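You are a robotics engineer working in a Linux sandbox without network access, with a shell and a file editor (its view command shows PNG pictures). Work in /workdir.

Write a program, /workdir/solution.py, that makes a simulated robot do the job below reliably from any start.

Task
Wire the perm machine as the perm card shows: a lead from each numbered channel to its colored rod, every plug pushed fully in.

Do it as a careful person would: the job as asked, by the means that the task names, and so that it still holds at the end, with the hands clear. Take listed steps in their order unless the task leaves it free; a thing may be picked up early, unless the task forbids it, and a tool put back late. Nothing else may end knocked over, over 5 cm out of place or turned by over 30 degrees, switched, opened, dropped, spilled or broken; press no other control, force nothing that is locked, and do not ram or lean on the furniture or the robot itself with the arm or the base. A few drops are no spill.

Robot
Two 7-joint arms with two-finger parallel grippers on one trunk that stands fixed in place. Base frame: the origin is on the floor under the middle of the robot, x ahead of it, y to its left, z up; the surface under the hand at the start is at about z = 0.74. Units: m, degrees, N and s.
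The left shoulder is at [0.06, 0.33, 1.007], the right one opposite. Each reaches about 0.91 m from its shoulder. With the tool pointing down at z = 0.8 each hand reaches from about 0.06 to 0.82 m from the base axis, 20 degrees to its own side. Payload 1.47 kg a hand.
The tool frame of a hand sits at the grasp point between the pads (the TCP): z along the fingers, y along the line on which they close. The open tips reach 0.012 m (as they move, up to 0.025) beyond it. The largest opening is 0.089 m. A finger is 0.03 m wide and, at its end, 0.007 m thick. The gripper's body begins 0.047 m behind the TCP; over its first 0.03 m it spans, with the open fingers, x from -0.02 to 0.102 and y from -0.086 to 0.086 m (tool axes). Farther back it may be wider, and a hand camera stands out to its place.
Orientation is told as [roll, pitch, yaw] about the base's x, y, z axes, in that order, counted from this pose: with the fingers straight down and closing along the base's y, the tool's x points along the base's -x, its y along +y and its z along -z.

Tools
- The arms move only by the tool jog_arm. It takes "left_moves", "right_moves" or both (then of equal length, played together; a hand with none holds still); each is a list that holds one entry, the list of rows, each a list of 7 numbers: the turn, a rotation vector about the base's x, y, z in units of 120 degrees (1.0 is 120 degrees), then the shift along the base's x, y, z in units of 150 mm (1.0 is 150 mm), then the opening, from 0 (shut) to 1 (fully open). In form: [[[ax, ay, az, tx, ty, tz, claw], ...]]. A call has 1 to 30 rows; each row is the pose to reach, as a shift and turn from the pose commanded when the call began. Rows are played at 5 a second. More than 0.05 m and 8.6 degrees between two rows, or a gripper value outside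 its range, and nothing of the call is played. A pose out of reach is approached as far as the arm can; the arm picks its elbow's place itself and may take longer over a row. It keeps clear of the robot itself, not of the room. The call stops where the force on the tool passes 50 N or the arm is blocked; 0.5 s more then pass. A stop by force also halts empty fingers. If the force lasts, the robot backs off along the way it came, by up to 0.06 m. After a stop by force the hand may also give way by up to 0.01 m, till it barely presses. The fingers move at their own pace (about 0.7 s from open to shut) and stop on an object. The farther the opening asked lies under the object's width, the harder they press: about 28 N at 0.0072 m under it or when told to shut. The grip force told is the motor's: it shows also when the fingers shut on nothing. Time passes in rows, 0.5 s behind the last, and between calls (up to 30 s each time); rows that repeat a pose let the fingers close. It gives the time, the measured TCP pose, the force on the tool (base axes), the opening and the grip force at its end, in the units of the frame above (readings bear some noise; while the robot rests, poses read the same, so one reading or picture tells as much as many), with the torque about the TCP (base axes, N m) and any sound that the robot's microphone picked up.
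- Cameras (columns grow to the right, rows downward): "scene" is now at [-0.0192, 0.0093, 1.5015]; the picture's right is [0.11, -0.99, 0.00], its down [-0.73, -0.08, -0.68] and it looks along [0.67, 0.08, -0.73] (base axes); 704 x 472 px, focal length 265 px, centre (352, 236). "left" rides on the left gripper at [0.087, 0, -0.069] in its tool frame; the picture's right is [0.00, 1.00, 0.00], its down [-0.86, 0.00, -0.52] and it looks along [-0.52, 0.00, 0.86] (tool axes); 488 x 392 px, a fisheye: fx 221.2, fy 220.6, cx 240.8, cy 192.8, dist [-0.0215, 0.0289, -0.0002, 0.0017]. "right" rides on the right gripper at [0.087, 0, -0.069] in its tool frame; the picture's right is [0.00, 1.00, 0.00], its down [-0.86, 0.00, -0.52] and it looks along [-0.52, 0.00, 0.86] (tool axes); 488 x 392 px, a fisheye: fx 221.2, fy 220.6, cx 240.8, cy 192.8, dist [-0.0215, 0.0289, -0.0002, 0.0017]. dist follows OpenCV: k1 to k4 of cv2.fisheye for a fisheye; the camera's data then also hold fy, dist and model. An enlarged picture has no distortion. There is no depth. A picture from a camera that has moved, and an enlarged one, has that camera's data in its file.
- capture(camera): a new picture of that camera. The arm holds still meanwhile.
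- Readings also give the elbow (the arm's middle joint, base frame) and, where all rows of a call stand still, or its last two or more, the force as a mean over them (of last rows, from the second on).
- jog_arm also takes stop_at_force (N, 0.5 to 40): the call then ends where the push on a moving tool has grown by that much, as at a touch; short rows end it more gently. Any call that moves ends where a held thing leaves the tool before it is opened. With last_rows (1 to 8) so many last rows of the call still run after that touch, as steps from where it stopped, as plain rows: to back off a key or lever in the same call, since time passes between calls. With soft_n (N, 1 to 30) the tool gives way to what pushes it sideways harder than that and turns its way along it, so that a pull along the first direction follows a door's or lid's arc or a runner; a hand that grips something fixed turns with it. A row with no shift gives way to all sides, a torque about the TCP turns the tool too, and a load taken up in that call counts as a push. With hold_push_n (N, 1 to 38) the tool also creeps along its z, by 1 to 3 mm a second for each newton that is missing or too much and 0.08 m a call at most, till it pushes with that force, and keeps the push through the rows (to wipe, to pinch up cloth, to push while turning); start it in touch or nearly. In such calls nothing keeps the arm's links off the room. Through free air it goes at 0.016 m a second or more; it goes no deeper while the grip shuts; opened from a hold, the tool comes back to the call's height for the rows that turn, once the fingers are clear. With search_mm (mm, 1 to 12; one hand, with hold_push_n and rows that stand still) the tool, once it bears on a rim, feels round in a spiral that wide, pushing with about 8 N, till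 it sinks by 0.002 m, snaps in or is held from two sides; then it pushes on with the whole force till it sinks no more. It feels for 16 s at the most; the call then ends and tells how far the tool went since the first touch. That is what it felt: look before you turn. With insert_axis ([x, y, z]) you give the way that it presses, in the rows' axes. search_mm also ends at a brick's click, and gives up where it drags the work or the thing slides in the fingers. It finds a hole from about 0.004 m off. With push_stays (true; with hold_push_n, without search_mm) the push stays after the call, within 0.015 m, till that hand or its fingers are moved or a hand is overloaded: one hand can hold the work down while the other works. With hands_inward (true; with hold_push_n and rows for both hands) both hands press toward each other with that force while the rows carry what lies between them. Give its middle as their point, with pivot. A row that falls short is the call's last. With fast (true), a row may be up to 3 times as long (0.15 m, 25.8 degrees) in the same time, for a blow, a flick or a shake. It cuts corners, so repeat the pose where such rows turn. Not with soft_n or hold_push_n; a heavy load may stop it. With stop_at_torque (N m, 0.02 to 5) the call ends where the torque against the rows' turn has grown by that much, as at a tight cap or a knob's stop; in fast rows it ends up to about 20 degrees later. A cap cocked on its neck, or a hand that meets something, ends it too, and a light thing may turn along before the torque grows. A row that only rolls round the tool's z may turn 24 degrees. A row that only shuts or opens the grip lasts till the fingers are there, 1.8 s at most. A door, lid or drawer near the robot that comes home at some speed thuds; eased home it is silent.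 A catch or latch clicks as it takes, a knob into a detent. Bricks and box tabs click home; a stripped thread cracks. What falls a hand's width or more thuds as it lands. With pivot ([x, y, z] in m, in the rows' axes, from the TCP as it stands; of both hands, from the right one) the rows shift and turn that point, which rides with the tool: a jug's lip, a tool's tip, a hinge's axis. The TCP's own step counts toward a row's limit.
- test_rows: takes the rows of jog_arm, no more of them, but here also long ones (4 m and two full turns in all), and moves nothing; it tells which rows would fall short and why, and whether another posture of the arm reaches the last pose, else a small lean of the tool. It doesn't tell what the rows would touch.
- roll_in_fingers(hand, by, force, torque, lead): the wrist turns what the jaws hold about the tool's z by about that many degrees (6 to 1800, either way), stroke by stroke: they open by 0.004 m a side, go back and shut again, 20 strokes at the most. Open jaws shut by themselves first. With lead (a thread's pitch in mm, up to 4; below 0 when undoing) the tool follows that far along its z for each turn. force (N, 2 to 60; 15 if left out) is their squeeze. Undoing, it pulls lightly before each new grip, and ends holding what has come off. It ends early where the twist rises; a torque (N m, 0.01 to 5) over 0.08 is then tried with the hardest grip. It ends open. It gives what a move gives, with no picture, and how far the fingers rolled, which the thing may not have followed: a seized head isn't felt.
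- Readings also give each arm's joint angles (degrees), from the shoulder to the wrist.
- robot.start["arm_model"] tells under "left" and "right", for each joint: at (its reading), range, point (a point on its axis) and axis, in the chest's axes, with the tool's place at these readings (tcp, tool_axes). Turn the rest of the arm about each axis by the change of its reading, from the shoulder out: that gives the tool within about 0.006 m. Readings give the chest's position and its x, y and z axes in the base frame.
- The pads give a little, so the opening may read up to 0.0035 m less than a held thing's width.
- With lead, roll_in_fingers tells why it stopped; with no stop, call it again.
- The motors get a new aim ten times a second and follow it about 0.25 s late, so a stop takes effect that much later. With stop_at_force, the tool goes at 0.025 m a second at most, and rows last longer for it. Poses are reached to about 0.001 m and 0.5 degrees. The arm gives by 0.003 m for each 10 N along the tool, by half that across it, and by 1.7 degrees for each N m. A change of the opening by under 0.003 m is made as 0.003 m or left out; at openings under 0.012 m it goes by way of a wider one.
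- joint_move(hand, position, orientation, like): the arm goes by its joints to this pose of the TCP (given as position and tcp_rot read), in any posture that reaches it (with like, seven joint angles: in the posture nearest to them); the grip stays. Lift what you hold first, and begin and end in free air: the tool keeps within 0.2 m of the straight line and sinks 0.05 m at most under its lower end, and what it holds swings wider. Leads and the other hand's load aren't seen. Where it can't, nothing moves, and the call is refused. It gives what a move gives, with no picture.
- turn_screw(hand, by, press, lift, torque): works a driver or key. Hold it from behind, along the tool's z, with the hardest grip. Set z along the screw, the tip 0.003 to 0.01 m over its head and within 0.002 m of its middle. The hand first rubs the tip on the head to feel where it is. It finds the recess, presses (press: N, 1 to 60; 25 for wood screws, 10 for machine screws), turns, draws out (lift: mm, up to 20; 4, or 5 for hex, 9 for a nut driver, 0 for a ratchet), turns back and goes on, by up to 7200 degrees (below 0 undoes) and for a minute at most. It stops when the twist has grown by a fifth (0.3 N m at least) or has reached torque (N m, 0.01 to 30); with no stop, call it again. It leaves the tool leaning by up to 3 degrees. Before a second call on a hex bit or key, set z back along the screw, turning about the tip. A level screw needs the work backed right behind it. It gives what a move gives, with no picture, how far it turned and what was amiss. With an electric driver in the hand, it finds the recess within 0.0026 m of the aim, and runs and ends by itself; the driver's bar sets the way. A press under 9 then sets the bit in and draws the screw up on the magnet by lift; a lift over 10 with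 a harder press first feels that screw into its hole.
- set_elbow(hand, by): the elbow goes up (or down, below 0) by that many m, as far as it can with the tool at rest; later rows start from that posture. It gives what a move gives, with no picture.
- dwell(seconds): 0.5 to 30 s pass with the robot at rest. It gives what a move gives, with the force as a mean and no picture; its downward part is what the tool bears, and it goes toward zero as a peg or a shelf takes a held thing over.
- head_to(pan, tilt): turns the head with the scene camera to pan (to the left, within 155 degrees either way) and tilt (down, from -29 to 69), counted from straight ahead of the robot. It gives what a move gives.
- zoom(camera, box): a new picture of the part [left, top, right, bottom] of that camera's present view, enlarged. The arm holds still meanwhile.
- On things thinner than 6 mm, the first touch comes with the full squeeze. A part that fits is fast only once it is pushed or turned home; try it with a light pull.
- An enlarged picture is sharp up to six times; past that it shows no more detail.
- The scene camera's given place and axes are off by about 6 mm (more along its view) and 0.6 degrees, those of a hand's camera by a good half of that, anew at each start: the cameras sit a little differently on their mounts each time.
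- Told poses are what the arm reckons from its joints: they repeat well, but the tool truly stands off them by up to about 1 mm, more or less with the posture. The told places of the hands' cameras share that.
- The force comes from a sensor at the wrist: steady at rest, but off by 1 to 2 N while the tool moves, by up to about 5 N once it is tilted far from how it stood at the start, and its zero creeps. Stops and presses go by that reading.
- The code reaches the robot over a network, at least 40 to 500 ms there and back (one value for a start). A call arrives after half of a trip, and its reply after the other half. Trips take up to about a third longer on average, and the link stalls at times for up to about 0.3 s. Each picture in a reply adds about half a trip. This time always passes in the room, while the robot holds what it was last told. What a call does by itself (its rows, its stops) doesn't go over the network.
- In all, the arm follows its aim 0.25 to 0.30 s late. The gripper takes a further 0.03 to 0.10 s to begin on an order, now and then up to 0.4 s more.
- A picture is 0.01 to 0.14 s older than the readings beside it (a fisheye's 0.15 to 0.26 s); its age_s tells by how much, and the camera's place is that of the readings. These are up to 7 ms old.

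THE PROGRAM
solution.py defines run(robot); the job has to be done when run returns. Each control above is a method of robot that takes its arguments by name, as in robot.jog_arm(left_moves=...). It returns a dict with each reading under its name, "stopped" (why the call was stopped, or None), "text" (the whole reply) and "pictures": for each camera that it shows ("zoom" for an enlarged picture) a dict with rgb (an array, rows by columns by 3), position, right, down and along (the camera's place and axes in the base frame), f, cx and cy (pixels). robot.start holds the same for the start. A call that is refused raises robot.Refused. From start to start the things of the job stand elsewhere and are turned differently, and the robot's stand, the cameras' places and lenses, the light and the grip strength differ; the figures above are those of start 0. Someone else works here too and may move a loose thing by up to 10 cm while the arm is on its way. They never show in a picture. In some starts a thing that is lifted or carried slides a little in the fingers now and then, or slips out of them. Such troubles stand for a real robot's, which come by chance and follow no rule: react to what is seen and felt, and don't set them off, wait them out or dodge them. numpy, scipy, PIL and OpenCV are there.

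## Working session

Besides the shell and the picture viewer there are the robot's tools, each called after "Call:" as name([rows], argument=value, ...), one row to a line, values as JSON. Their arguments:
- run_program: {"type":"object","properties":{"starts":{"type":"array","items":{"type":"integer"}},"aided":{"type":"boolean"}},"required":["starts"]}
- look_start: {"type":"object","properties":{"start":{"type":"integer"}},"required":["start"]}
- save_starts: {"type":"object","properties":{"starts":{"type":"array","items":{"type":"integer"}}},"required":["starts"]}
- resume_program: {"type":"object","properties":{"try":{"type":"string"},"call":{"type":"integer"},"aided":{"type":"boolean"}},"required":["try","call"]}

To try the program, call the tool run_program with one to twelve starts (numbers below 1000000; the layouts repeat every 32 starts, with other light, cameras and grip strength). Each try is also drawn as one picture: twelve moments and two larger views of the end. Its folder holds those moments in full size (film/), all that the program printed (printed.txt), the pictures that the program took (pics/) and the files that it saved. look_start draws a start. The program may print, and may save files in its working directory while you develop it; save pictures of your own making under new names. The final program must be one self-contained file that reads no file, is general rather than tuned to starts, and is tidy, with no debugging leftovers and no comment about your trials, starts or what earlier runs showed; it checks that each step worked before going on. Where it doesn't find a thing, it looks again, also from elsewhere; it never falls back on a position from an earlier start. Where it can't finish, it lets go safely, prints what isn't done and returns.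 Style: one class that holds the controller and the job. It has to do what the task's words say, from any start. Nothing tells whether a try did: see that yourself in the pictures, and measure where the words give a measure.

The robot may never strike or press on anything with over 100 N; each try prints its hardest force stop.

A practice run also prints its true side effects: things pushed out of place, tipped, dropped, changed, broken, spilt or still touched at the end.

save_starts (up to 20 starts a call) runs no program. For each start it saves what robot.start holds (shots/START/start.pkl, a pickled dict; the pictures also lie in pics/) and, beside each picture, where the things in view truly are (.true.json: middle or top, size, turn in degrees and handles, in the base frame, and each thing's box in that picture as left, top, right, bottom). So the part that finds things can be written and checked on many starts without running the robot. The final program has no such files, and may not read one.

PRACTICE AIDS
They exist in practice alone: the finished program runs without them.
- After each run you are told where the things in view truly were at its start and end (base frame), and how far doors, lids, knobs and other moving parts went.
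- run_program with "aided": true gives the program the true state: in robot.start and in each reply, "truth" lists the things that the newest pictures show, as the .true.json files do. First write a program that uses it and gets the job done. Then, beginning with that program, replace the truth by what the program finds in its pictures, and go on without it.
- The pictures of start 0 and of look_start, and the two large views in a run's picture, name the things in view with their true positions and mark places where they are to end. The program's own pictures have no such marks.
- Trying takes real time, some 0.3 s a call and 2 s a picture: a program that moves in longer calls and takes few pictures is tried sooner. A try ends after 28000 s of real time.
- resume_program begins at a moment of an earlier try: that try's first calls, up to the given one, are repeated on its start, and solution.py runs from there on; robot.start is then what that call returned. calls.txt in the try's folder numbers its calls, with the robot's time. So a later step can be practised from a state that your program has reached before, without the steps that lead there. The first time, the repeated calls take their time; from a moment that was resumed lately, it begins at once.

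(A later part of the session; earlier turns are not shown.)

```bash
cd /workdir && cat src/50_grasp.py src/60_wire.py
```

```text
    # ------------------------------------------------------------------ taking and laying down plugs

    def look_at(self, hand, plug):
        """Hover over a plug and measure it with the hand's camera."""
        self.opening[hand] = 0.03
        hovers = ((plug.place - axes[:, 2] * height, axes) for height in np.arange(0.085, 0.17, 0.01)
                  for axes in (self.tool(plug.heading, roll) for roll in (0, 8, -8, 16, -16)))
        pose = next((pose for pose in hovers if self.is_open(hand, pose, 0.03, 0.015)), None)
        if not pose:
            raise self.Setback("a plug is out of the hand's reach")
        self.travel({hand: pose})
        sheet = self.table_sheet([self.zoom(hand, [170, 115, 310, 255])], plug.place, (0.12, 0.12), 0.0004)
        sheet.plugs = self.find_plugs(sheet)

        def change(seen):
            return np.linalg.norm(seen.place - plug.place) / 0.035 + abs(self.wrap(seen.heading - plug.heading)) / 270

        seen = min(sheet.plugs, key=change, default=None)
        if not seen or change(seen) > 1:
            raise self.Setback("a plug was not where the head had seen it")
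        return sheet, seen

    def clutter(self, sheet, plug):
        """How high other things lie round a plug, on a grid along it and across it."""
        along, across = np.arange(-0.04, 0.0401, 0.0005), np.arange(-0.025, 0.0251, 0.0005)
        points = plug.place + along[:, None, None] * self.way(plug.heading) + across[:, None] * self.way(plug.heading + 90)
        pixels = self.pixel(sheet, points)
        bodies = np.zeros(sheet.dark.shape, np.float32)
        for other in sheet.plugs:
            if other is not plug:
                for polygon in self.outline(sheet, other.place, other.heading):
                    cv2.fillConvexPoly(bodies, np.int32(polygon + self.pixel(sheet, other.place)), 1.0)
        cords = ndimage.binary_opening(self.sample(sheet.light, pixels) > 0.3, iterations=1)
        heights = np.where(self.sample(bodies, pixels) > 0.5, 2 * PLUG_RADIUS, cords * CORD)
        body = (np.abs(along) < SHOULDER - 0.003)[:, None] & (np.abs(across) < PLUG_RADIUS)
        covered = (cords & body).sum(1) >= 6
        heights[covered] = np.maximum(heights[covered], cords[covered] * 2 * PLUG_RADIUS)
        heights[covered, len(across) // 2 - 17] = heights[covered, len(across) // 2 + 17] = 2 * PLUG_RADIUS
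        return along, across, heights

    def plan_grasp(self, hand, sheet, plug, failures=0):
        """The best way to take a plug by its sides, or None. Only a firm grasp is good for plugging in.

        Near the machine the hand rolls away from it, and beside a cord the fingers stop on top of that.
        After a failure another part of the plug is preferred.
        """
        along, across, heights = self.clutter(sheet, plug)
        wish, plans = (0.0105, 0.0075, -0.012, 0.018)[failures % 4], []
        for behind, opening in product((0.018, 0.013, 0.0105, 0.0075, 0.0, -0.006, -0.012, -0.018),
                                       (LOOSE_OPENING, 0.018)):
            beside = (np.abs(across) > PLUG_RADIUS + 0.0007) & (np.abs(across) < opening / 2 + FINGER_END + 0.001)
            floor = heights[np.abs(along + behind) < FINGER_HALF + 0.001][:, beside].max()
            for yaw, roll in product((0, 12, -12), (0, 10, -10, 17, -17)):
                axes, gap = self.tool(plug.heading + yaw, roll), opening + abs(yaw) * 0.0005
                lowest = (gap / 2 + FINGER_END) * abs(axes[2, 1]) + min(floor, CORD)
                depth = (PLUG_RADIUS - lowest) / -axes[2, 2]
                firm = depth > 0.002 and 0.004 < behind < 0.014 and floor < PLUG_RADIUS
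                cost = (abs(behind - wish) * (1500 if failures else 200) + (opening < LOOSE_OPENING)
                        + abs(yaw) * 0.6 + abs(roll) * 0.4 + floor * 2000 + 12 * (not firm))
                place = plug.place - self.way(plug.heading) * behind - axes[:, 2] * (FINGER_TIP - depth)
                if depth > -0.001:
                    plans.append(Record(cost=cost, firm=firm, pose=(place, axes), opening=gap, on_table=not floor,
                                        rise=0.0004 - (gap / 2 - PLUG_RADIUS) * abs(axes[2, 1])))
        return next((plan for plan in sorted(plans, key=lambda plan: plan.cost)
                     if self.is_open(hand, plan.pose, plan.opening, 0.003)), None)

    def plan_pinch(self, hand, plug):
        """A way to pinch a plug by the ends of its body with the hand's flat side to the equipment, or None."""
        heading = self.rows[hand].heading
        askew = (plug.heading - heading) % 180 - 90
        if abs(askew) > 35 or self.on_bench(plug.place)[0] > 0.055:
            return None
        for share, lean in product((1.0, 0.5, 0.0), (0, 7, 13, 17)):
            axes = self.turn(self.way(heading - 90) * lean) @ self.tool(heading + askew * share)
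            pose = plug.place + axes @ [0.005, 0, -FINGER_TIP] + UP * 0.002, axes
            if self.is_open(hand, pose, 0.038, 0.003):
                return Record(pose=pose, opening=0.038, rise=0.0008)
        return None

    def touch_down(self, hand, pose):
        """Sink along the fingers till they touch, slowly near the pose; tells how far above it that was."""
        down = pose[1][:, 2]
        gaps = [*np.arange((pose[0] - self.aim[hand][0]) @ down - 0.003, 0.005, -0.003),
                *np.arange(0.005, -0.003, -0.0012)]
        self.play({hand: [(pose[0] - down * gap, pose[1]) for gap in gaps]}, stop_at_force=TOUCH)
        return (pose[0] - self.pose(hand)[0]) @ down

    def close_on(self, hand, plan, opening=0.0):
        """Lower the fingers as planned and shut them; tells how far above the planned pose they landed."""
        if not plan:
            raise self.Setback("there is no room for the hand at a plug")
        place, axes = plan.pose
        self.opening[hand] = plan.opening
        self.travel({hand: (place - axes[:, 2] * 0.03, axes)})
        high = self.touch_down(hand, plan.pose)
        self.grip(hand, opening, UP * plan.rise)
        if self.width(hand) < 0.009:
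            raise self.Setback("the fingers did not close on a plug")
        return high

    def cord_start(self, view, middle, axis, paleness):
        """How far behind an expected plug's tail the dark plug ends and the cord begins, or None.

        The cord has to be lighter than the table by the paleness, which is below 0 for one in the shade.
        """
        table = np.median(view.rgb[:len(view.rgb) // 3], (0, 1))
        image = np.log((np.float32(view.rgb[..., table.argmin()]) + 20) / (table.min() + 20))
        steps = np.arange(-0.012, 0.0151, 0.0002)
        points = (middle + UP * CORD / 2 - (TAIL + steps)[:, None] * axis
                  + np.array([-0.001, 0.0, 0.001])[:, None, None] * np.cross(UP, axis))
        level = self.sample(image, self.project(view, points) - 0.5).max(0)
        rise = ndimage.gaussian_filter1d(level, 2.5, order=1, mode="nearest")
        edges = [i for i in range(25, len(steps) - 13)
                 if rise[i] > 0.07 and level[i - 25:i - 4].max() < -0.25 and level[i + 4:i + 13].mean() > paleness]
        return steps[max(edges, key=rise.__getitem__)] if edges else None

    def gauge(self, hand):
        """How far the held plug seems to sit behind its expected place in the fingers, or None."""
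        view, (place, axes) = self.zoom(hand, [195, 165, 285, 255]), self.pose(hand)
        return self.cord_start(view, place + axes @ self.held[hand].middle, -axes[:, 0], -0.5)

    def tried(self, deed, plug):
        """How often something was tried on a plug that still lies where it lay."""
        return sum(name == deed and np.linalg.norm(place - plug.place) < 0.012 for name, place in self.tries)

    def take(self, hand, plug):
        """Take a plug from the table and lift it; tells whether it is held fit for plugging in."""
        failures = self.tried("take", plug)
        self.tries.append(("take", plug.place))
        sheet, seen = self.look_at(hand, plug)
        plan = self.plan_grasp(hand, sheet, seen, failures)
        high, axes = self.close_on(hand, plan), plan.pose[1]
        middle = seen.place + UP * (high if high > PLUG_RADIUS or (plan.on_table and high < 0.002) else 0.0)
        held = self.held[hand] = Record(middle=(middle - self.pose(hand)[0]) @ axes * [1, 0, 1],
                                        side=plug.side, far_end=plug.far_end)
        self.go({hand: self.shifted(hand, UP * 0.035 + axes[:, 0] * 0.008 - axes[:, 2] * [0.05, 0.05, 0])})
        self.tries.pop()
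        return plan.firm and high < PLUG_RADIUS and held.middle[2] < FINGER_TIP - 0.0015 and self.sits_well(hand)

    def slide_out(self, plug):
        """Pinch a plug that lies too near the equipment, and slide it out along the table."""
        hand = plug.side
        self.tries.append(("slide", plug.place))
        seen = self.look_at(hand, plug)[1]
        self.close_on(hand, self.plan_pinch(hand, seen), 2 * SHOULDER - 0.002)
        away = self.way(self.rows[hand].heading) * (self.on_bench(seen.place)[0] - 0.072)
        self.move({hand: self.shifted(hand, away)}, stop_at_force=2 * SNAG)
        self.let_go(hand)

    def sits_well(self, hand):
        """Whether a plug sits in the fingers as expected: square, level and not slid."""
        slid = self.gauge(hand) if self.held[hand] else None
        return slid is not None and abs(slid) < 0.0026 and abs(self.width(hand) - 2 * PLUG_RADIUS) < 0.0013

    def holding(self, hand, middle, axes):
        """The pose with these tool axes that puts the held plug's middle at a place."""
        if not self.held[hand]:
            raise self.Setback("a plug slipped out of the fingers")
        return middle - axes @ self.held[hand].middle, axes

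    def free_spot(self, hand, wish):
        """Where, near a wish, the held plug can lie on bare table with its cord drawn out: place and heading."""
        held, taken = self.held[hand], np.float32(~self.table.bare)
        backs, sides = np.array(list(product(np.arange(0.05, 0.32, 0.005), np.arange(0.05, 0.46, 0.01)))).T
        spots = np.array([self.bench(*spot) for spot in zip(backs, sides * OUTWARD[held.side])]) + UP * PLUG_RADIUS
        clutter = 1.5 * cv2.blur(taken, (51, 17)) + 0.7 * cv2.blur(taken, (61, 41))
        cost = (np.linalg.norm((spots - wish)[:, :2], axis=1) + self.sample(clutter, self.pixel(self.table, spots))
                + 3 * np.maximum(self.burial(spots, self.served()) + 0.015, 0) + 0.5 * np.maximum(self.burial(spots), 0)
                + 3 * np.maximum(0.25 - sides, 0) + 10 * np.maximum([0.075 - self.inset(spot) for spot in spots], 0))
        headings = np.full(len(spots), self.across(held.side))
        fixed_end = self.pose(OTHER[hand])[0] if self.held[OTHER[hand]] else self.anchor(held.side)
        far_end = held.far_end if fixed_end is None else fixed_end
        if far_end is not None:
            excess = np.linalg.norm(spots - far_end, axis=1) - self.cord_length
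            cost += (0.7 if fixed_end is None else 20) * np.maximum(excess, 0) + 0.7 * np.maximum(-0.04 - excess, 0)
            headings += np.clip(self.wrap([self.heading(spot - far_end) for spot in spots] - headings), -30, 30)
        for k in np.argsort(cost):
            place, axes = self.holding(hand, spots[k], self.tool(headings[k]))
            if all(self.is_open(hand, (place - self.way(headings[k]) * run, axes), 0.03, 0.012) for run in (0, RUN_UP)):
                return spots[k], headings[k]
        raise self.Setback("there is no free place for a plug")

    def lay_down(self, hand, wish=None):
        """Put the held plug on a free spot, pin first so that the cord trails straight; gives the spot."""
        spot, heading = self.free_spot(hand, self.aim[hand][0] if wish is None else wish)
        place, axes = self.holding(hand, spot, self.tool(heading))
        place[2] = max(place[2], TABLE + FINGER_TIP)
        self.travel({hand: (place + UP * 0.03 - self.way(heading) * RUN_UP, axes)})
        self.travel({hand: (place + UP * 0.02, axes)})
        self.touch_down(hand, (place, axes))
        self.let_go(hand)
        return spot

    def set_down(self, hand):
        """Give way to the cord's pull, sink till the plug touches, and let go."""
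        (place, axes), pull = self.aim[hand], self.force(hand)
        place = place + 0.02 * pull / max(np.linalg.norm(pull), SNAG)
        self.move({hand: (np.append(place[:2], TABLE + FINGER_TIP), axes)}, step=0.005, stop_at_force=TOUCH)
        self.let_go(hand)

    def let_go(self, hand):
        self.held[hand] = None
        self.grip(hand, max(LOOSE_OPENING, self.width(hand) + 0.006))
        self.move({hand: self.shifted(hand, -self.aim[hand][1][:, 2] * 0.05)}, step=0.015)

    # ------------------------------------------------------------------ plugging in

    def tug(self, hands, anchor=None):
        """Pull two held plugs apart, or one away from a seated plug's tail; tells whether a cord joins them."""
        if anchor is None:
            back, left = self.on_bench(np.mean([self.aim[hand][0] for hand in hands], 0))
            origin = self.bench(np.clip(back, 0.085, 0.26), np.clip(left, -0.1, 0.1)) + UP * 0.05
            origin[0] = max(origin[0], 0.34)
            headings, slack = {hand: self.across(hand) for hand in hands}, 0.02
        else:
            origin = anchor + UP * 0.015
            headings, slack = {hand: self.across(hand) + 20 * OUTWARD[hand] for hand in hands}, 0.06

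        def poses(length):
            return {hand: self.holding(hand, origin + self.way(heading) * (length / len(hands) + TAIL), self.tool(heading))
                    for hand, heading in headings.items()}

        self.travel(poses(self.cord_length - 2 * slack))
        zero = {hand: self.force(hand) for hand in hands}
        for length in np.arange(-slack, 0.04, 0.005) + self.cord_length:
            self.move(poses(length), step=0.005, rows=2)
            pulls = [(zero[hand] - self.force(hand)) @ self.way(headings[hand]) for hand in hands]
            if max(pulls) > 2.0:
                break
        self.move(poses(length - 0.05), step=0.012)
        return min(pulls) > 1.2

    def jack_tool(self, hand, k):
        """Tool axes for work at a jack: upright, or rolled toward the shoulder where the arm is too short for that."""
        row = self.rows[hand]
        for roll in range(0, 31, 3):
            axes = self.tool(row.heading, -roll * OUTWARD[hand])
            if self.stretch(hand, row.jacks[k] + axes @ [PIN, 0, PLUG_RADIUS - FINGER_TIP], axes) < STRETCH[1]:
                break
        return axes

    def push(self, hand, line, limit, end):
        """Push along a jack's axis, step by step, with the tool held on a line.

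        The arm gives under the load, also sideways; each step scales up what it gave in the last.
        Yields the depth and the load after each step, and stops at the load limit or the end depth.
        """
        place, axes = line
        ahead, zero = -axes[:, 0], self.force(hand)
        depth, load, aside = (self.pose(hand)[0] - place) @ ahead, 0.0, np.zeros(3)
        for _ in range(25):
            lead, spin = self.aim[hand][0] - self.pose(hand)[0], self.turn_between(self.pose(hand)[1], self.aim[hand][1])
            step = 0.002 if load < 1.5 else min(0.0035, max(limit + 1 - load, 2) * 0.0005)
            if load > 6 and lead @ ahead > 0.002:
                growth = 1 + step / (lead @ ahead)
                lead, spin = (lead + 0.0003 * aside) * growth, spin * growth
            else:
                reach = max(lead @ ahead, 0) + step
                lead, spin = (ahead + UP * 0.4 * (load > 1.5)) * reach, axes[:, 1] * -150 * reach * (load > 1.5)
            finished = self.move({hand: (place + ahead * depth + lead, self.turn(spin) @ axes)})
            felt = self.force(hand) - zero
            depth, load = (self.pose(hand)[0] - place) @ ahead, -felt @ ahead
            aside = felt + ahead * load
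            yield depth, load
            if load > limit or depth > end or not finished:
                return

    def ease(self, hand, axes):
        """Take the load off a hand without moving it."""
        self.move({hand: (self.pose(hand)[0], axes)}, rows=2)

    def push_in_grip(self, hand, line):
        """Push the held plug from a line that starts with its pin at the jack.

        Tells how far it got: 'missed', 'started' or 'home'.
        """
        touch, last, self.snapped = None, -np.inf, False
        end = PIN + min(0.002, SHOULDER - self.held[hand].middle[0] - HAND_BACK)
        for depth, load in self.push(hand, line, 32.0, end):
            if touch is None and load > 1.5:
                touch = depth
            if not self.held[hand] or (touch is None and depth > 0.007):
                return "missed"
            if self.snapped and load > 17 and depth - last < 0.0005:
                return "home"
            if not self.snapped and load > 11 and depth - touch < 0.0007:
                return "missed"
            last = depth
        return "started"

    def push_from_behind(self, hand, k):
        """Shut the fingers behind the body of a plug that stands in its jack, and push it home."""
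        row = self.rows[hand]
        axes, ahead = self.jack_tool(hand, k), self.way(row.heading)
        place = (row.jacks[k] + self.jack_error[hand]
                 + axes @ [2 * SHOULDER + FINGER_HALF, 0, PLUG_RADIUS - FINGER_TIP - 0.001])
        self.opening[hand] = LOOSE_OPENING
        self.go({hand: (place - ahead * 0.009, axes)}, step=0.01)
        self.grip(hand, 0.0)
        if self.width(hand) > 0.0045:
            last = -np.inf
            for depth, load in self.push(hand, (place, axes), 43.0, 0.003):
                if load > 20 and depth - last < 0.0005 and (self.snapped or depth > -0.0015):
                    break
                last = depth
            self.ease(hand, axes)
        self.grip(hand, LOOSE_OPENING)

    def standing_out(self, hand, k):
        """Look at a jack from above: by how much its plug stands out, or None if there is none."""
        row = self.rows[hand]
        ahead, middle = self.way(row.heading), row.jacks[k] + self.jack_error[hand] - self.way(row.heading) * SHOULDER
        axes = self.jack_tool(hand, k)
        for back in (0.03, 0.045):
            self.go({hand: (middle + axes @ [back, 0, -0.075], axes)}, step=0.02)
            out = self.cord_start(self.zoom(hand, [190, 130, 290, 250]), middle, ahead, 0.1)
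            if out is not None:
                return out
        return None

    def confirm(self, hand, k):
        """Check that a plug is home, and push it again if it stands out."""
        for pushes_left in (2, 1, 0):
            out = self.standing_out(hand, k)
            self.proud.discard((hand, k))
            if out is None:
                self.seated[hand].discard(k)
                raise self.Setback("a plug did not stay in its jack")
            self.seated[hand].add(k)
            if out < (0.002 if pushes_left == 2 else 0.003):
                return
            self.proud.add((hand, k))
            if pushes_left:
                self.snapped = out < 0.0045 and pushes_left == 2
                self.push_from_behind(hand, k)

    def before(self, hand, k, gap, up=0.0):
        """The pose that holds the plug's pin a gap before a jack."""
        row = self.rows[hand]
        middle = row.jacks[k] + self.jack_error[hand] - self.way(row.heading) * (gap + PIN + SHOULDER) + UP * up
        return self.holding(hand, middle, self.jack_tool(hand, k))

    def check_grip(self, hand):
        if not self.sits_well(hand):
            raise self.Setback("a plug slid or slipped in the fingers")

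    def plug_in(self, hand, k):
        """Push the held plug into a jack, feeling round for it if the pin meets the rim."""
        self.go({hand: self.before(hand, k, 0.015)})
        self.check_grip(hand)
        for left, up in ((0, 0), (0, -1), (0, 1), (1, 0), (-1, 0), (0, -2), (1, -1), (-1, -1), (1, 1), (-1, 1)):
            place, axes = self.before(hand, k, 0.0)
            ahead, place = -axes[:, 0], place + axes @ [0, left, -up] * 0.003
            self.go({hand: (place - ahead * 0.004, axes)})
            result = self.push_in_grip(hand, (place, axes))
            self.ease(hand, axes)
            if result != "missed":
                break
            self.move({hand: (place - ahead * 0.005, axes)}, step=0.004)
        else:
            raise self.Setback("a pin did not find its jack")
        aside = (self.pose(hand)[0] - self.before(hand, k, 0.0)[0]) @ axes[:, 1]
        self.jack_error[hand] += 0.5 * np.clip(aside, -0.002, 0.002) * axes[:, 1]
        self.held[hand] = None
        self.seated[hand].add(k)
        self.grip(hand, LOOSE_OPENING)
        if result != "home":
            self.push_from_behind(hand, k)
        self.confirm(hand, k)
```

```bash
cd /workdir && cat src/70_job.py src/90_tail.py; cat build.sh; cat short.sh; cat ed.py; ls *.py
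```

```text
    # ------------------------------------------------------------------ the job

    def open_leads(self):
        """The jacks, by hand, of each lead of the card that is not yet plugged in at both ends.

        Inner ones come first, so that wired cords cover as little of the table as can be.
        """
        leads = [{"left": k, "right": rod} for k, rod in enumerate(self.rod_of)]
        return sorted((jacks for jacks in leads if any(k not in self.seated[hand] for hand, k in jacks.items())),
                      key=lambda jacks: max(JACKS - 0.5 - jacks["left"], jacks["right"]))

    def loose(self):
        """How many plugs should be lying loose."""
        return sum(JACKS - len(jacks) for jacks in self.seated.values())

    def served(self):
        """The jacks, by hand, that have their plugs or are the next to get them."""
        return {hand: self.seated[hand] | {jacks[hand] for jacks in self.open_leads()[:1]} for hand in HANDS}

    def unfinished(self):
        """For a lead that is plugged in at one end only: the hand for its loose end, and its jacks."""
        return next(((hand, jacks) for jacks in self.open_leads() for hand in HANDS
                     if jacks[OTHER[hand]] in self.seated[OTHER[hand]]), None)

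    def anchor(self, hand):
        """Where the cord leaves the seated plug of a lead that this hand has to finish, or None."""
        loose, jacks = self.unfinished() or (None, None)
        if loose != hand:
            return None
        row = self.rows[OTHER[hand]]
        return row.jacks[jacks[OTHER[hand]]] - self.way(row.heading) * (SHOULDER + TAIL)

    def take_firmly(self, hand, plug):
        if not self.take(hand, plug):
            raise self.Setback("a plug lay awkwardly and has to be laid down afresh")

    def taker(self, plug):
        """A hand that can take a plug, that of its own side if it can, and its plan; or None, None."""
        plans = ((hand, self.plan_grasp(hand, self.table, plug)) for hand in (plug.side, OTHER[plug.side]))
        return next(((hand, plan) for hand, plan in plans if plan), (None, None))

    def relocate(self, plug):
        hand = self.taker(plug)[0] or plug.side
        self.take(hand, plug)
        self.lay_down(hand)

    def drag(self, plug):
        """Lift one plug high, which draws out a hidden or hemmed-in far end."""
        if plug.far_end is not None:
            self.tries.append(("drag", plug.far_end))
        hand = plug.side = self.taker(plug)[0] or plug.side
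        self.take(hand, plug)
        self.held[hand].far_end = None
        foot = self.bench(0.24, (0.33, 0.2)[self.idle % 2] * OUTWARD[hand])
        self.travel({hand: (foot + UP * 0.1, self.tool(self.across(hand)))})
        self.move({hand: self.shifted(hand, UP * (0.25, 0.38, 0.38)[self.idle % 3])}, stop_at_force=SNAG)
        if not self.held[hand]:
            raise self.Setback("a plug slipped out of the fingers")
        self.lay_down(hand, self.bench(0.2, 0.42 * OUTWARD[hand]))

    def finish(self, leads):
        """Plug in the loose end of a lead whose other end is seated."""
        hand, jacks = self.unfinished()
        anchor = self.anchor(hand)

        def doubt(plug):
            paired = any(lead.doubt < 100 and lead.plugs[plug.side] is plug for lead in leads)
            tried = any(np.linalg.norm(np.subtract(pair, [anchor, plug.place]), axis=1).max() < 0.03
                        for pair in self.strangers)
            too_far = np.linalg.norm(plug.place - anchor) > self.cord_length + TAIL + 0.02
            return np.linalg.norm(plug.place - self.last_held[hand]) + 0.3 * paired + tried + 2 * too_far

        plug = min(self.table.plugs, key=doubt)
        plug.side = hand
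        if self.taker(plug)[0] != hand:
            (self.slide_out if self.plan_pinch(hand, plug) else self.relocate)(plug)
            return
        self.take_firmly(hand, plug)
        if self.tug([hand], anchor):
            self.travel({hand: self.before(hand, jacks[hand], 0.06, 0.015)})
            self.plug_in(hand, jacks[hand])
        else:
            self.strangers.append((anchor, self.lay_down(hand)))

    def wire(self, lead):
        """Take both ends of a lead, the more awkward one first, prove that they belong together, and plug them in."""
        jacks = self.open_leads()[0]
        second, first = sorted(HANDS, key=lambda hand: self.plan_grasp(hand, self.table, lead.plugs[hand]).cost)
        self.take_firmly(first, lead.plugs[first])
        self.make_way(first, lead.plugs[second].place, 0.32)
        self.take_firmly(second, lead.plugs[second])
        if not self.tug(HANDS):
            self.strangers.append([self.lay_down(hand) for hand in HANDS])
            return
        goals = {hand: self.before(hand, jacks[hand], 0.06, 0.015) for hand in HANDS}
        crowding = max(0.24 - np.linalg.norm(goals["left"][0] - goals["right"][0]), 0)
        goals["right"] = (goals["right"][0] + self.way(self.across("right")) * crowding, goals["right"][1])
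        self.travel(goals)
        self.check_grip("right")
        self.plug_in("left", jacks["left"])
        self.make_way("left", self.rows["right"].jacks[jacks["right"]], 0.22)
        self.plug_in("right", jacks["right"])

    def make_way(self, hand, place, distance):
        """Move a hand outward till it is at least a distance to the side of a place."""
        outward = self.way(self.across(hand))
        lack = distance - (self.aim[hand][0] - place) @ outward
        if lack > 0:
            self.travel({hand: self.shifted(hand, outward * lack + UP * 0.03)})

    def urgency(self, lead):
        """A lead is wired early if it lies near the machine, and above all where wired cords will hang."""
        places = np.array([plug.place for plug in lead.plugs.values()])
        return 2 * max(*self.burial(places), 0) - self.on_bench(places)[0].min() - 0.0002 * lead.doubt

    def options(self, lead, rank):
        """What may be done next with a lead, as (cost, deed). What was tried in vain costs more each time.

        First the plugs are shifted that lie close by the equipment or where the next cord will hang.
        Then the most urgent lead is wired, or freed for that; the others come in only if all this fails.
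        """
        takers = {hand: self.taker(plug) for hand, plug in lead.plugs.items()}
        ready = {hand: taker == hand and plan.firm for hand, (taker, plan) in takers.items()}
        effort = {hand: (plan.cost / 30 if plan else 5.0) + 0.6 * self.tried("take", lead.plugs[hand])
                  for hand, (_, plan) in takers.items()}
        delay = 2.0 + (4.0 + 0.2 * rank if rank else 0.0)
        if all(ready.values()):
            yield delay + 1.2 * sum(self.tried("take", plug) for plug in lead.plugs.values()), partial(self.wire, lead)
        for hand, plug in lead.plugs.items():
            hemmed_in = not ready[hand] and self.on_bench(plug.place)[0] < 0.06
            in_the_way = rank and self.burial(plug.place, self.served()) > 0.01
            if self.idle < 9 and (hemmed_in or in_the_way):
                cost = 0.0
            elif not ready[hand] or self.tried("take", plug):
                cost = delay + 1.2 * ready[hand]
            else:
                continue
            yield cost + effort[hand], partial(self.relocate, plug)
            if self.plan_pinch(hand, plug):
                yield cost + 0.7 + 0.6 * self.tried("slide", plug), partial(self.slide_out, plug)
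            yield (cost + 0.9 + 0.6 * self.tried("drag", plug) + effort[OTHER[hand]],
                   partial(self.drag, lead.plugs[OTHER[hand]]))

    def advance(self):
        """Look at the table and take the job one step further."""
        leads, plugs = sorted(self.survey(), key=self.urgency, reverse=True), self.table.plugs
        at_edge = [plug for plug in plugs if self.inset(plug.place) < 0.025 and self.tried("take", plug) < 2]
        odd = [plug for plug in plugs if plug.far_end is None]
        if not plugs:
            raise self.Setback("no loose plug was found")
        if len(plugs) > self.loose() and self.idle % 4 == 0:
            self.inspect()
        elif at_edge:
            self.relocate(at_edge[0])
        elif self.unfinished():
            self.finish(leads)
        elif odd and (not leads or self.idle < 3):
            self.drag(min(odd, key=partial(self.tried, "take")))
        else:
            options = [option for rank, lead in enumerate(leads) for option in self.options(lead, rank)]
            min(options, key=lambda option: option[0])[1]()

    def inspect(self):
        """Look at every seated plug once more, since later work may have pulled at it."""
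        for hand in HANDS:
            for k in sorted(self.seated[hand], reverse=hand == "right"):
                self.confirm(hand, k)
            self.park([hand])

    def free_hands(self):
        """Lay down what the hands hold and raise them."""
        for hand in HANDS:
            with suppress(self.Setback, self.robot.Refused):
                if self.held[hand]:
                    self.lay_down(hand)
            with suppress(self.robot.Refused):
                if self.held[hand]:
                    self.set_down(hand)
                elif self.aim[hand][0][2] < TABLE + 0.1:
                    self.let_go(hand)

    def run(self):
        """Work till all is wired and checked, or till many rounds in a row have gained nothing."""
        fewest, checked = self.loose(), False
        while not checked and self.idle < 24:
            try:
                if not self.rod_of:
                    self.learn_equipment()
                if self.open_leads():
                    self.advance()
                if not self.open_leads():
                    self.inspect()
                    checked = True
            except (self.Setback, self.robot.Refused) as setback:
                print("Setback:", setback)
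                self.free_hands()
            fewest, self.idle = min(fewest, self.loose()), 0 if self.loose() < fewest else self.idle + 1
        with suppress(self.Setback, self.robot.Refused):
            self.park()
        self.report(checked)

    def report(self, checked):
        if not self.rod_of:
            print("Not done: the machine, the rods and the card could not be made out.")
        for jacks in self.open_leads():
            print(f"Not done: channel {jacks['left'] + 1} is not wired to rod {jacks['right'] + 1} from the left.")
        for hand, k in sorted(self.proud):
            print(f"Not done: the plug in {'channel' if hand == 'left' else 'rod'} {k + 1} is not fully in.")
        if checked and not self.proud:
            print("All leads are wired as the card shows.")
        elif self.rod_of and not self.open_leads() and not checked:
            print("Not done: the last look at the plugs.")


def run(robot):
    PermWiring(robot).run()
#!/bin/bash
cd /workdir
if [ "$1" = final ]; then cat src/*.py > solution.py; else cat src/*.py devbase.py "$@" > solution.py; fi
cat src/*.py > core.py; python3 -m py_compile solution.py
#!/bin/bash
# short.sh run [width] : the notable lines of a log
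grep -v -E 'heard: snap| wire |touch_down|close_on.*w 0.01[345]|look_at.*img|plug_in .*None|measure_row.*True|PRINT Setback|take .* -> True|tug .*True|push_in_grip.*home|force [0-9]+ \[.tug' $1/log.txt \
| grep -v -E "plan_grasp.*cost=[0-9](\.[0-9]+)? firm=True|gauge .* -> -?(0.00[012][0-9]*|[0-9.]+e-[0-9]+) w 0.013[2-7]|standing_out .* -> (-.*|0.000.*|0.001[0-6]?|[0-9.]+e-[0-9]+)$|push (left|right) .*S.* w 0.013[2-7]" \
| sed -E 's/ w (0.[0-9]+) \[-?[0-9.]+(, -?[0-9.]+){6}\]/ w \1/; s/\[\([0-9.,-]+\) R\]//; s/,0.7470\)/)/g; s/ score=[0-9.]+//g; s/np.float64\(([-0-9.]+)\)/\1/g; s/^(== .*\]) \{.left.*/\1/; s/place=//g; s/heading=//g; s/^[0-9]+-([0-9]+) t[0-9.]+/\1/' | cut -c1-${2:-150}
def sub(p,a,b):
    p='/workdir/src/'+p.removesuffix('.py')+'.py'; s=open(p).read(); assert s.count(a)==1,(p,a,s.count(a)); open(p,'w').write(s.replace(a,b))
def span(p,a,b,new):
    p='/workdir/src/'+p.removesuffix('.py')+'.py'; s=open(p).read(); i=s.index(a); j=s.index(b,i) if b else len(s); open(p,'w').write(s[:i]+new+s[j:])
base.py
core.py
dev2.py
dev3.py
devbase.py
e1.py
e2.py
ed.py
ex.py
ex_short.py
geo.py
mont.py
solution.py
t1.py
t10.py
t11.py
t12.py
t13.py
t14.py
t15.py
t16.py
t17.py
t18.py
t2.py
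t3.py
t4.py
t5.py
t6.py
t7.py
t8.py
t9.py
vis.py
```

```bash
cd /workdir && cat devbase.py; cat t11.py t12.py t16.py; ls runs/039_start15 runs/039_start15/film; cat ex.py | head -40
```

```text
# ---------------- development only
import pickle, time, traceback, functools, inspect
_f=open('log.txt','w')
np.set_printoptions(precision=4,suppress=True,linewidth=220)
def say(*a):
    print_(*a,file=_f); _f.flush()
import builtins
print_=builtins.print
print=lambda *a: say('PRINT',*a)
def extra(r): return [l for l in r['text'].split('\n') if not l.startswith(('left','right','chest','head','clock'))]
class Spy:
    def __init__(s,robot): s.r=robot; s.start=robot.start; s.Refused=robot.Refused; s.n=0; s.elbow=0; s.j1=0; s.last=robot.start
    def __getattr__(s,name):
        def call(**kw):
            r=getattr(s.r,name)(**kw)
            if name!='test_rows':
                s.n+=1; s.last=r if 'clock' in r else s.last
            if 'right_elbow' in r: s.elbow=min(s.elbow,r['right_elbow'][1]); s.j1=min(s.j1,r['right_joint angles'][0])
            x=[l for l in extra(r) if not l.startswith(('hardest','stops so far','stopped in','picture','zoom','scene'))]
            if r.get('stopped') and 'as much as was asked' not in r['stopped']: say('   !!STOP',s.n,r['stopped'][:150])
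            if x and name=='jog_arm': say('   **',s.n,x)
            return r
        return call
def brief(x):
    if isinstance(x,Record): return '{'+' '.join(f'{k}={brief(v)}' for k,v in vars(x).items() if k in('place','heading','score','firm','cost','turn','opening','doubt','plugs'))+'}' if not hasattr(x,'rgb') else 'img'
    if isinstance(x,dict): return '{'+' '.join(brief(v) for v in x.values())+'}'
    if isinstance(x,(list,tuple)): return '['+' '.join(map(brief,x))+']'
    if isinstance(x,np.ndarray): return 'R' if x.ndim>1 else '('+','.join(f'{v:.4f}' for v in x)+')'
    if isinstance(x,(float,np.floating)): return f'{x:.4g}'
    return str(x)
def instrument(J,D):
    R=J.robot
    def wrap(name,args=True):
        f=getattr(J,name)
        def g(*a,**k):
            n=R.n
            try: r=f(*a,**k)
            except J.Setback as e:
                say(f'{n}-{R.n} t{J.reply["clock"]} {name}',brief(a) if args else '','SETBACK',e,*([(brief(J.pose(h)[0]),J.reply[h+'_tcp_rot'],J.reply[h+'_joint angles']) for h in a[0]] if name=='go' else [])); raise
            if name!='go' and not (name=='plan_grasp' and a[1] is J.table): say(f'{n}-{R.n} t{J.reply["clock"]} {name}',brief(a) if args else '','->',brief(r),*(['w',J.width(a[0])] if name in('gauge','take') else ['w',J.width(a[0]),J.force(a[0])] if name=='close_on' else []))
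            return r
        setattr(J,name,g)
    for n in ('wire','look_at','plan_grasp','touch_down','gauge','take','lay_down','tug','push_in_grip','push_from_behind','standing_out','plug_in','measure_row','finish','drag','relocate','search','slide_out','set_down','close_on','go'): wrap(n,n not in('plan_grasp','finish','search','close_on'))
    z=J.zoom
    def zoom(c,b):
        v=z(c,b); v.n=R.n; v.caller=inspect.stack()[1].function; v.reply={k:x for k,x in J.reply.items() if k not in('pictures','text','arm_model')}; v.seated={h:set(x) for h,x in J.seated.items()}; v.held=dict(J.held); D['views'].append(v); return v
    J.zoom=zoom
    sv=J.survey
    def survey():
        L=sv(); D['state'][R.n]=pickle.dumps({k:v for k,v in vars(J).items() if not callable(v) and k not in('robot','reply','table')})
        say(f'== {R.n} t{J.reply["clock"]} survey',len(J.table.plugs),brief(J.cord_length),[round(l.doubt) for l in L],J.seated); return L
    J.survey=survey
    pl=J.play
    def play(paths,**k):
        r=pl(paths,**k); c=[f.function for f in inspect.stack(0)[1:8]]
        f={h:np.linalg.norm(J.force(h)) for h in paths}
        if 'push' not in c and 'ease' not in c and 'touch_down' not in c and max(f.values())>(2.0 if 'tug' in c else 4.0): say('   force',R.n,[x for x in c if x not in('g','move','go','<genexpr>')][:2],{h:J.force(h).round(1).tolist() for h in paths})
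        return r
    J.play=play
    ps=J.push
    def push(h,line,*a,**k):
        out=[]
        try:
            for d,l in ps(h,line,*a,**k):
                o=(J.pose(h)[0]-line[0])*1000; out.append(f'{d*1000:.1f}/{l:.0f}'+('S' if 'snap' in J.reply['text'] else '')); yield d,l
        finally: say('   push',h,' '.join(out),'off',np.round(o[1:],1),'w',J.width(h),J.reply[h+'_joint angles'])
    J.push=push
def run(robot):
    R=Spy(robot); J=PermWiring(R); D={'views':[],'state':{}}; instrument(J,D)
    try: (body(J) if 'body' in globals() else J.run())
    except Exception: say(traceback.format_exc())
    say('END',J.seated,'elbow',R.elbow,'j1',R.j1,'rows',[J.rows[h].jacks[[0,-1],:2].ravel() for h in J.rows],J.mount,J.jack_error)
    D['rows']=J.rows; D['mount']=J.mount
    for v in D['views']: v.rgb=cv2.imencode('.jpg',v.rgb,[1,97,cv2.IMWRITE_JPEG_SAMPLING_FACTOR,cv2.IMWRITE_JPEG_SAMPLING_FACTOR_444])[1]
    pickle.dump(D,open('log.pkl','wb'))
def restore(J,run,n):
    D=pickle.load(open(f'/workdir/runs/{run}/log.pkl','rb'))
    S=pickle.loads(D['state'][max(k for k in D['state'] if k<=n)])
    for k in ('aim','opening'): S.pop(k)
    vars(J).update(S)
# survey sheets at given call numbers: t11.py run n...
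import sys
from t6 import *
def sv(J,D,n):
    V=[v for v in D['views'] if v.caller in('scene_views','<listcomp>') and v.n<=n]; V=[v for v in V if v.n>V[-1].n-6]
    J.seated=V[0].seated; J.scene_views=lambda *a:V; J.park=lambda:None; J.search=lambda k:k; J.rod_of=[2,0,4,1,6,3,5]
    return J.survey()
if __name__=='__main__':
    J,D=load(sys.argv[1]); J.cord_length=0.577; ims=[]
    for n in map(int,sys.argv[2:]):
        L=sv(J,D,n); print(n,len(J.table.plugs),[round(l.doubt) for l in L],[round(p.score,2) for p in J.table.plugs])
        ims.append(draw(J,L)[90:470,170:1130])
    mont(ims,'pics/a.png',2 if len(ims)>2 else 1,0.8 if len(ims)>2 else 1.3)
# raw views: t12.py run n...
import sys
from t6 import *
J,D=load(sys.argv[1]); ims=[]
for v in D['views']:
    if str(v.n) in sys.argv[2:]:
        im=cv2.resize(v.rgb[:,:,::-1],(480,int(480*v.rgb.shape[0]/v.rgb.shape[1]))); cv2.putText(im,f'{v.n} {v.caller} {v.camera}',(5,20),0,0.6,(0,255,255),2); ims.append(im)
mont(ims,'pics/b.png',min(3,len(ims)),1)
# replay all surveys and hovers of runs with the present code: t16.py run...
import sys,re
from t11 import *
for d in sys.argv[1:]:
    J,D=load(d); J.cord_length=0.577; log=open(d+'/log.txt').read(); out=[]
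    for m in re.finditer(r'^== (\d+) t\S+ survey (\d+)',log,re.M):
        n=int(m[1])
        if not any(v.n==n and v.camera=='scene' for v in D['views']): continue
        L=sv(J,D,n); loose=14-sum(map(len,J.seated.values()))
        out.append(f'{n}:{len(J.table.plugs)}/{m[2]}/{loose}' if not len(J.table.plugs)==int(m[2])==loose else '.')
        if min([J.inset(p.place) for p in J.table.plugs],default=1)<0.025: out.append('E')
    print(d,' '.join(out)); out=[]
    for m in re.finditer(r'^\d+-(\d+) t\S+ look_at \[(\w+) \{place=\(([-0-9.,]+)\)(?: score=\S+)? heading=([-0-9.]+).*?\] (SETBACK|->.*place=\(([-0-9.,]+)\))',log,re.M):
        v=[v for v in D['views'] if v.n==int(m[1])]
        if not v: continue
        v=v[0]; J.reply=v.reply; J.seated=v.seated; J.zoom=lambda *a:v; J.is_open=lambda *a:True
        p=Record(place=np.array(eval(m[3])),heading=float(m[4]))
        try:
            S,s=J.look_at(m[2],p)
            if m[5]=='SETBACK': out.append(f'{m[1]}:FIXED{s.score:.2f}')
            else:
                e=np.linalg.norm(s.place-eval(m[6]))*1000; out.append('.' if e<0.7 else f'{m[1]}:{e:.1f}')
        except J.Setback: out.append(f'{m[1]}:FAIL'+('' if m[5]=='SETBACK' else 'NEW'))
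    print('   hovers',' '.join(out))
runs/039_start15:
calls.txt
film
film.png
log.pkl
log.txt
pics
printed.txt
solution.py

runs/039_start15/film:
00_0s.png
01_159s.png
02_358s.png
03_769s.png
04_1250s.png
05_1538s.png
06_1905s.png
07_2131s.png
08_2483s.png
09_2751s.png
10_3005s.png
11_3171s.png
CASES={60.3:('029_start5',51,2),51.4:('029_start4',51,2),249.3:('029_start7',201,1),101.7:('029_start6',89,2),657.8:('029_start6',557,4),442.6:('029_start4',343,5),1934.7:('029_start4',1317,3)}
def body(J):
    run,n,rounds=CASES[min(CASES,key=lambda t:abs(t-J.reply['clock']))]; say('case',run,n,J.reply['clock'])
    restore(J,run,n); J.idle=0; J.robot.n=n; J.robot.r.head_to
    for _ in range(rounds):
        try:
            if J.open_leads(): J.advance()
        except J.Setback as e: say('PRINT',e); J.free_hands()
        J.idle+=1
    J.survey()
```

```bash
cd /workdir && tail -60 runs/039_start15/log.txt | cut -c1-260; sed -n '1780,1840p' runs/039_start15/calls.txt | cut -c1-200
```

```text
1765-1834 t2979.8 plug_in [left 4] -> None
1835-1837 t2983.6 gauge [right] -> 0.0012 w 0.0136
   ** 1846 ['heard: snap']
   push right -3.0/0 -0.6/-0 1.1/-0 2.8/1 4.2/2 5.6/6 7.1/9 10.5/9S 10.9/14 10.9/18 off [-0.4 -0.1] w 0.0132 [-17.4, 38.8, 33.1, 98.4, -26.4, 50.6, -153.0]
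1838-1848 t2993.4 push_in_grip [right [(0.6249,-0.2249,0.7985) R]] -> home
1850-1853 t2998.3 standing_out [right 6] -> -0.0004
1834-1853 t2998.3 plug_in [right 6] -> None
1736-1853 t2998.3 wire [{plugs={{place=(0.4555,0.4915,0.7470) score=0.826 heading=84.09} {place=(0.3990,-0.1231,0.7470) score=0.8444 heading=-98.81}} doubt=9.817}] -> None
== 1863 t3004.5 survey 2 0.578 [8] {'left': {1, 2, 3, 4, 5, 6}, 'right': {0, 1, 3, 4, 5, 6}}
1863-1866 t3014.1 look_at [right {place=(0.3465,-0.2237,0.7470) score=0.8709 heading=-92.94}] -> [img {place=(0.3475,-0.2251,0.7470) score=0.9121 heading=-93.36}]
1866-1866 t3014.1 plan_grasp  -> {cost=0 firm=True opening=0.021}
1867-1868 t3020.4 touch_down [right [(0.3481,-0.2147,0.7655) R]] -> -0.0001
1866-1869 t3021.6 close_on  -> -0.0001 w 0.0136 [-0.3 -0.8  0.3]
1870-1872 t3024.8 gauge [right] -> 0.0012 w 0.0136
1863-1872 t3024.8 take [right {place=(0.3465,-0.2237,0.7470) score=0.8709 heading=-92.94}] -> True w 0.0136
1872-1875 t3028.2 look_at [left {place=(0.3896,0.3953,0.7470) score=0.8409 heading=83.91}] -> [img {place=(0.3896,0.3980,0.7470) score=0.8702 heading=85.91}]
1875-1875 t3028.2 plan_grasp  -> {cost=0 firm=True opening=0.021}
1876-1877 t3034.1 touch_down [left [(0.3889,0.3875,0.7655) R]] -> 0
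1875-1878 t3035.4 close_on  -> 0 w 0.0132 [ 0.2 -0.2  0.5]
1879-1881 t3038.6 gauge [left] -> 0.0016 w 0.0132
1872-1881 t3038.6 take [left {place=(0.3896,0.3953,0.7470) score=0.8409 heading=83.91}] -> True w 0.0132
   force 1888 ['tug', 'wire'] {'left': [0.4, -3.1, 0.3], 'right': [-0.2, 1.9, 0.0]}
1881-1889 t3050.1 tug [[left right]] -> True
1890-1892 t3060.4 gauge [right] -> 0.0014 w 0.0136
1893-1895 t3064.2 gauge [left] -> 0.0024 w 0.0132
   ** 1905 ['heard: snap']
   push left -2.2/0 -0.1/0 1.5/1 2.6/1 4.2/4 5.6/7 6.1/9 8.5/10 10.2/13S 10.8/19 10.8/27 off [ 0.2 -0.7] w 0.0136 [-25.9, 35.0, 24.7, 101.4, -19.0, 47.3, -172.5]
1896-1907 t3074.9 push_in_grip [left [(0.6256,0.3747,0.7985) R]] -> home
1909-1912 t3079.8 standing_out [left 0] -> 0.0002
1892-1912 t3079.8 plug_in [left 0] -> None
1913-1915 t3083.6 gauge [right] -> 0.0012 w 0.0136
   ** 1926 ['heard: snap']
   push right -1.8/0 0.0/0 1.8/-0 3.0/3 3.9/7 5.5/10 6.0/14 6.7/19 7.2/22 11.1/20S 11.2/26 off [ 0.2 -0.1] w 0.0136 [3.4, 46.4, 28.8, 83.7, -24.9, 55.8, -141.3]
1916-1927 t3094.3 push_in_grip [right [(0.6253,-0.0655,0.7985) R]] -> home
1929-1932 t3099.2 standing_out [right 2] -> -0.0004
1912-1932 t3099.2 plug_in [right 2] -> None
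1863-1932 t3099.2 wire [{plugs={{place=(0.3896,0.3953,0.7470) score=0.8409 heading=83.91} {place=(0.3465,-0.2237,0.7470) score=0.8709 heading=-92.94}} doubt=8.44}] -> None
1932-1935 t3101.3 standing_out [left 0] -> 0.0004
1935-1938 t3103.8 standing_out [left 1] -> 0.0002
1938-1941 t3106.1 standing_out [left 2] -> 0.0014
1941-1944 t3108.4 standing_out [left 3] -> 0.0008
1944-1947 t3110.7 standing_out [left 4] -> 0.004
   push left -9.7/5 -9.7/11 -9.8/16 -9.9/20 off [-0.  -0.7] w 0.0059 [-14.0, 32.5, 28.8, 106.5, -21.0, 45.8, -154.8]
1947-1955 t3120.0 push_from_behind [left 4] -> None
1955-1958 t3122.4 standing_out [left 4] -> 0.0038
   !!STOP 1970 stopped in row 1 (left hand): the arm was blocked; the commanded pose is now the measured one
   push left -9.4/5 -9.4/10 -9.5/17 -9.5/20 -9.2/27 -8.9/32 -8.0/33 -7.1/33 -6.9/33 -6.7/3 off [ 0.4 -1.3] w 0.0068 [-13.9, 33.2, 28.8, 105.5, -21.6, 46.5, -154.2]
1958-1972 t3137.3 push_from_behind [left 4] -> None
1972-1975 t3139.7 standing_out [left 4] -> 0.0036
1975-1978 t3142.0 standing_out [left 5] -> 0.001
1978-1981 t3144.3 standing_out [left 6] -> -0.001
1983-1986 t3151.2 standing_out [right 6] -> 3.123e-17
1986-1989 t3153.6 standing_out [right 5] -> -0.0008
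1989-1992 t3155.9 standing_out [right 4] -> 0.0018
1992-1995 t3158.2 standing_out [right 3] -> -0.0002
1995-1998 t3160.6 standing_out [right 2] -> -0.0006
1998-2001 t3162.9 standing_out [right 1] -> -0.0006
2001-2004 t3165.2 standing_out [right 0] -> 3.123e-17
PRINT Not done: the plug in channel 5 is not fully in.
END {'left': {0, 1, 2, 3, 4, 5, 6}, 'right': {0, 1, 2, 3, 4, 5, 6}} elbow -0.3701 j1 -117.0 rows [array([0.6601, 0.3746, 0.659 , 0.1354]), array([ 0.6595,  0.015 ,  0.6593, -0.2244])] {'left': array([-0.0014, -0.001 ,  0.0028, -0.0414, -0.0204, -0.2267]), 'rig
1780 2925.6 s jog_arm
1781 2926.4 s jog_arm
1782 2927.3 s jog_arm
1783 2928.2 s jog_arm
1784 2929.0 s jog_arm
1785 2929.9 s jog_arm
1786 2930.7 s jog_arm
1787 2931.6 s jog_arm
1788 2932.7 s jog_arm
1789 2933.9 s jog_arm
1790 2935.2 s jog_arm
1791 2936.4 s jog_arm
1792 2937.3 s jog_arm
1793 2938.2 s jog_arm
1794 2939.0 s jog_arm
1795 2939.9 s jog_arm
1796 2940.7 s jog_arm
1797 2941.6 s jog_arm
1798 2942.4 s jog_arm
1799 2943.3 s jog_arm
1800 2944.2 s jog_arm
1801 2945.5 s jog_arm
1802 2946.6 s jog_arm
1803 2948.2 s jog_arm
1804 2949.7 s jog_arm
1805 2950.8 s dwell
1806 2950.9 s zoom
1807 2952.8 s jog_arm
1808 2954.0 s jog_arm
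1809 2954.9 s jog_arm
1810 2955.8 s jog_arm
1811 2956.7 s jog_arm
1812 2957.6 s jog_arm
1813 2958.4 s jog_arm
1814 2959.5 s jog_arm
1815 2960.7 s jog_arm
1816 2962.0 s jog_arm
1817 2963.1 s dwell
1818 2963.2 s zoom
1819 2965.1 s jog_arm
1820 2966.3 s jog_arm
1821 2967.2 s jog_arm
1822 2968.1 s jog_arm
1823 2968.9 s jog_arm
1824 2969.8 s jog_arm
1825 2970.6 s jog_arm
1826 2971.5 s jog_arm
1827 2972.3 s jog_arm
1828 2973.3 s jog_arm
1829 2974.6 s jog_arm
1830 2975.7 s jog_arm
1831 2977.4 s jog_arm
1832 2978.6 s jog_arm
1833 2979.8 s dwell
1834 2979.8 s zoom
1835 2982.5 s jog_arm
1836 2983.6 s dwell
1837 2983.7 s zoom
1838 2984.8 s jog_arm
1839 2985.7 s jog_arm
1840 2986.6 s jog_arm
```

```bash
cd /workdir && awk '/^== 1736/,/^1835-1837/' runs/039_start15/log.txt | cut -c1-330; python3 t12.py runs/039_start15 1768 1806 1818 1834 1947 1975
```

```text
== 1736 t2853.2 survey 4 0.578 [10, 8] {'left': {1, 2, 3, 5, 6}, 'right': {0, 1, 3, 4, 5}}
1736-1739 t2863.0 look_at [right {place=(0.3990,-0.1231,0.7470) score=0.8444 heading=-98.81}] -> [img {place=(0.4003,-0.1244,0.7470) score=0.8898 heading=-99.31}]
1739-1739 t2863.0 plan_grasp  -> {cost=0 firm=True opening=0.021}
1740-1741 t2869.7 touch_down [right [(0.4020,-0.1140,0.7655) R]] -> -0.0002
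1739-1742 t2871.0 close_on  -> -0.0002 w 0.0136 [-0.4 -0.8  0. ]
1743-1745 t2874.2 gauge [right] -> 0.0008 w 0.0136
1736-1745 t2874.2 take [right {place=(0.3990,-0.1231,0.7470) score=0.8444 heading=-98.81}] -> True w 0.0136
1745-1748 t2877.7 look_at [left {place=(0.4555,0.4915,0.7470) score=0.826 heading=84.09}] -> [img {place=(0.4557,0.4958,0.7470) score=0.8605 heading=87.18}]
1748-1748 t2877.7 plan_grasp  -> {cost=0 firm=True opening=0.021}
1749-1750 t2883.7 touch_down [left [(0.4552,0.4853,0.7655) R]] -> 0
1748-1751 t2885.0 close_on  -> 0 w 0.0136 [ 0.1 -0.3  0.6]
1752-1754 t2888.2 gauge [left] -> 0.0014 w 0.0136
1745-1754 t2888.2 take [left {place=(0.4555,0.4915,0.7470) score=0.826 heading=84.09}] -> True w 0.0136
   force 1761 ['tug', 'wire'] {'left': [0.3, -2.6, 0.1], 'right': [-0.2, 1.8, -0.2]}
1754-1762 t2898.1 tug [[left right]] -> True
1763-1765 t2910.9 gauge [right] -> 0.001 w 0.0136
1766-1768 t2914.8 gauge [left] -> 0.0012 w 0.0132
   push left -2.7/0 -0.5/-0 1.3/0 2.1/2 3.7/5 5.0/10 5.7/13 6.4/18 7.4/21 8.1/26 8.3/28 9.7/31 10.0/31 10.1/29 10.2/32 10.4/31 10.4/31 11.1/33 off [-0.3 -0.7] w 0.0132 [0.3, 35.0, 12.8, 98.2, -9.9, 48.1, -162.7]
1769-1787 t2931.6 push_in_grip [left [(0.6253,0.2153,0.7986) R]] -> started
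   !!STOP 1801 stopped in row 1 (left hand): the arm was blocked; the commanded pose is now the measured one
   push left -9.3/6 -9.2/11 -9.2/16 -9.2/23 -9.1/26 -9.0/33 -7.9/32 -7.6/34 -7.1/34 -6.3/1 off [ 0.8 -0.7] w 0.0073 [0.6, 30.0, 12.2, 106.3, -8.5, 44.2, -162.7]
1789-1803 t2948.2 push_from_behind [left 4] -> None
1803-1806 t2950.8 standing_out [left 4] -> 0.0036
   push left -8.6/4 -8.8/11 -8.9/15 -9.0/19 -8.6/26 off [-0.8 -0.6] w 0.0064 [0.4, 30.1, 12.9, 106.1, -9.6, 45.0, -161.5]
1806-1815 t2960.7 push_from_behind [left 4] -> None
1815-1818 t2963.1 standing_out [left 4] -> 0.0038
   !!STOP 1829 stopped in row 1 (left hand): the arm was blocked; the commanded pose is now the measured one
   push left -8.0/7 -8.1/11 -8.2/16 -8.2/21 -8.2/28 -8.2/33 -7.6/32 -7.1/33 -7.3/4 off [ 0.6 -1. ] w 0.0068 [-1.1, 30.4, 14.2, 106.0, -10.3, 44.8, -161.5]
1818-1831 t2977.4 push_from_behind [left 4] -> None
1831-1834 t2979.8 standing_out [left 4] -> 0.0042
1765-1834 t2979.8 plug_in [left 4] -> None
1835-1837 t2983.6 gauge [right] -> 0.0012 w 0.0136
```

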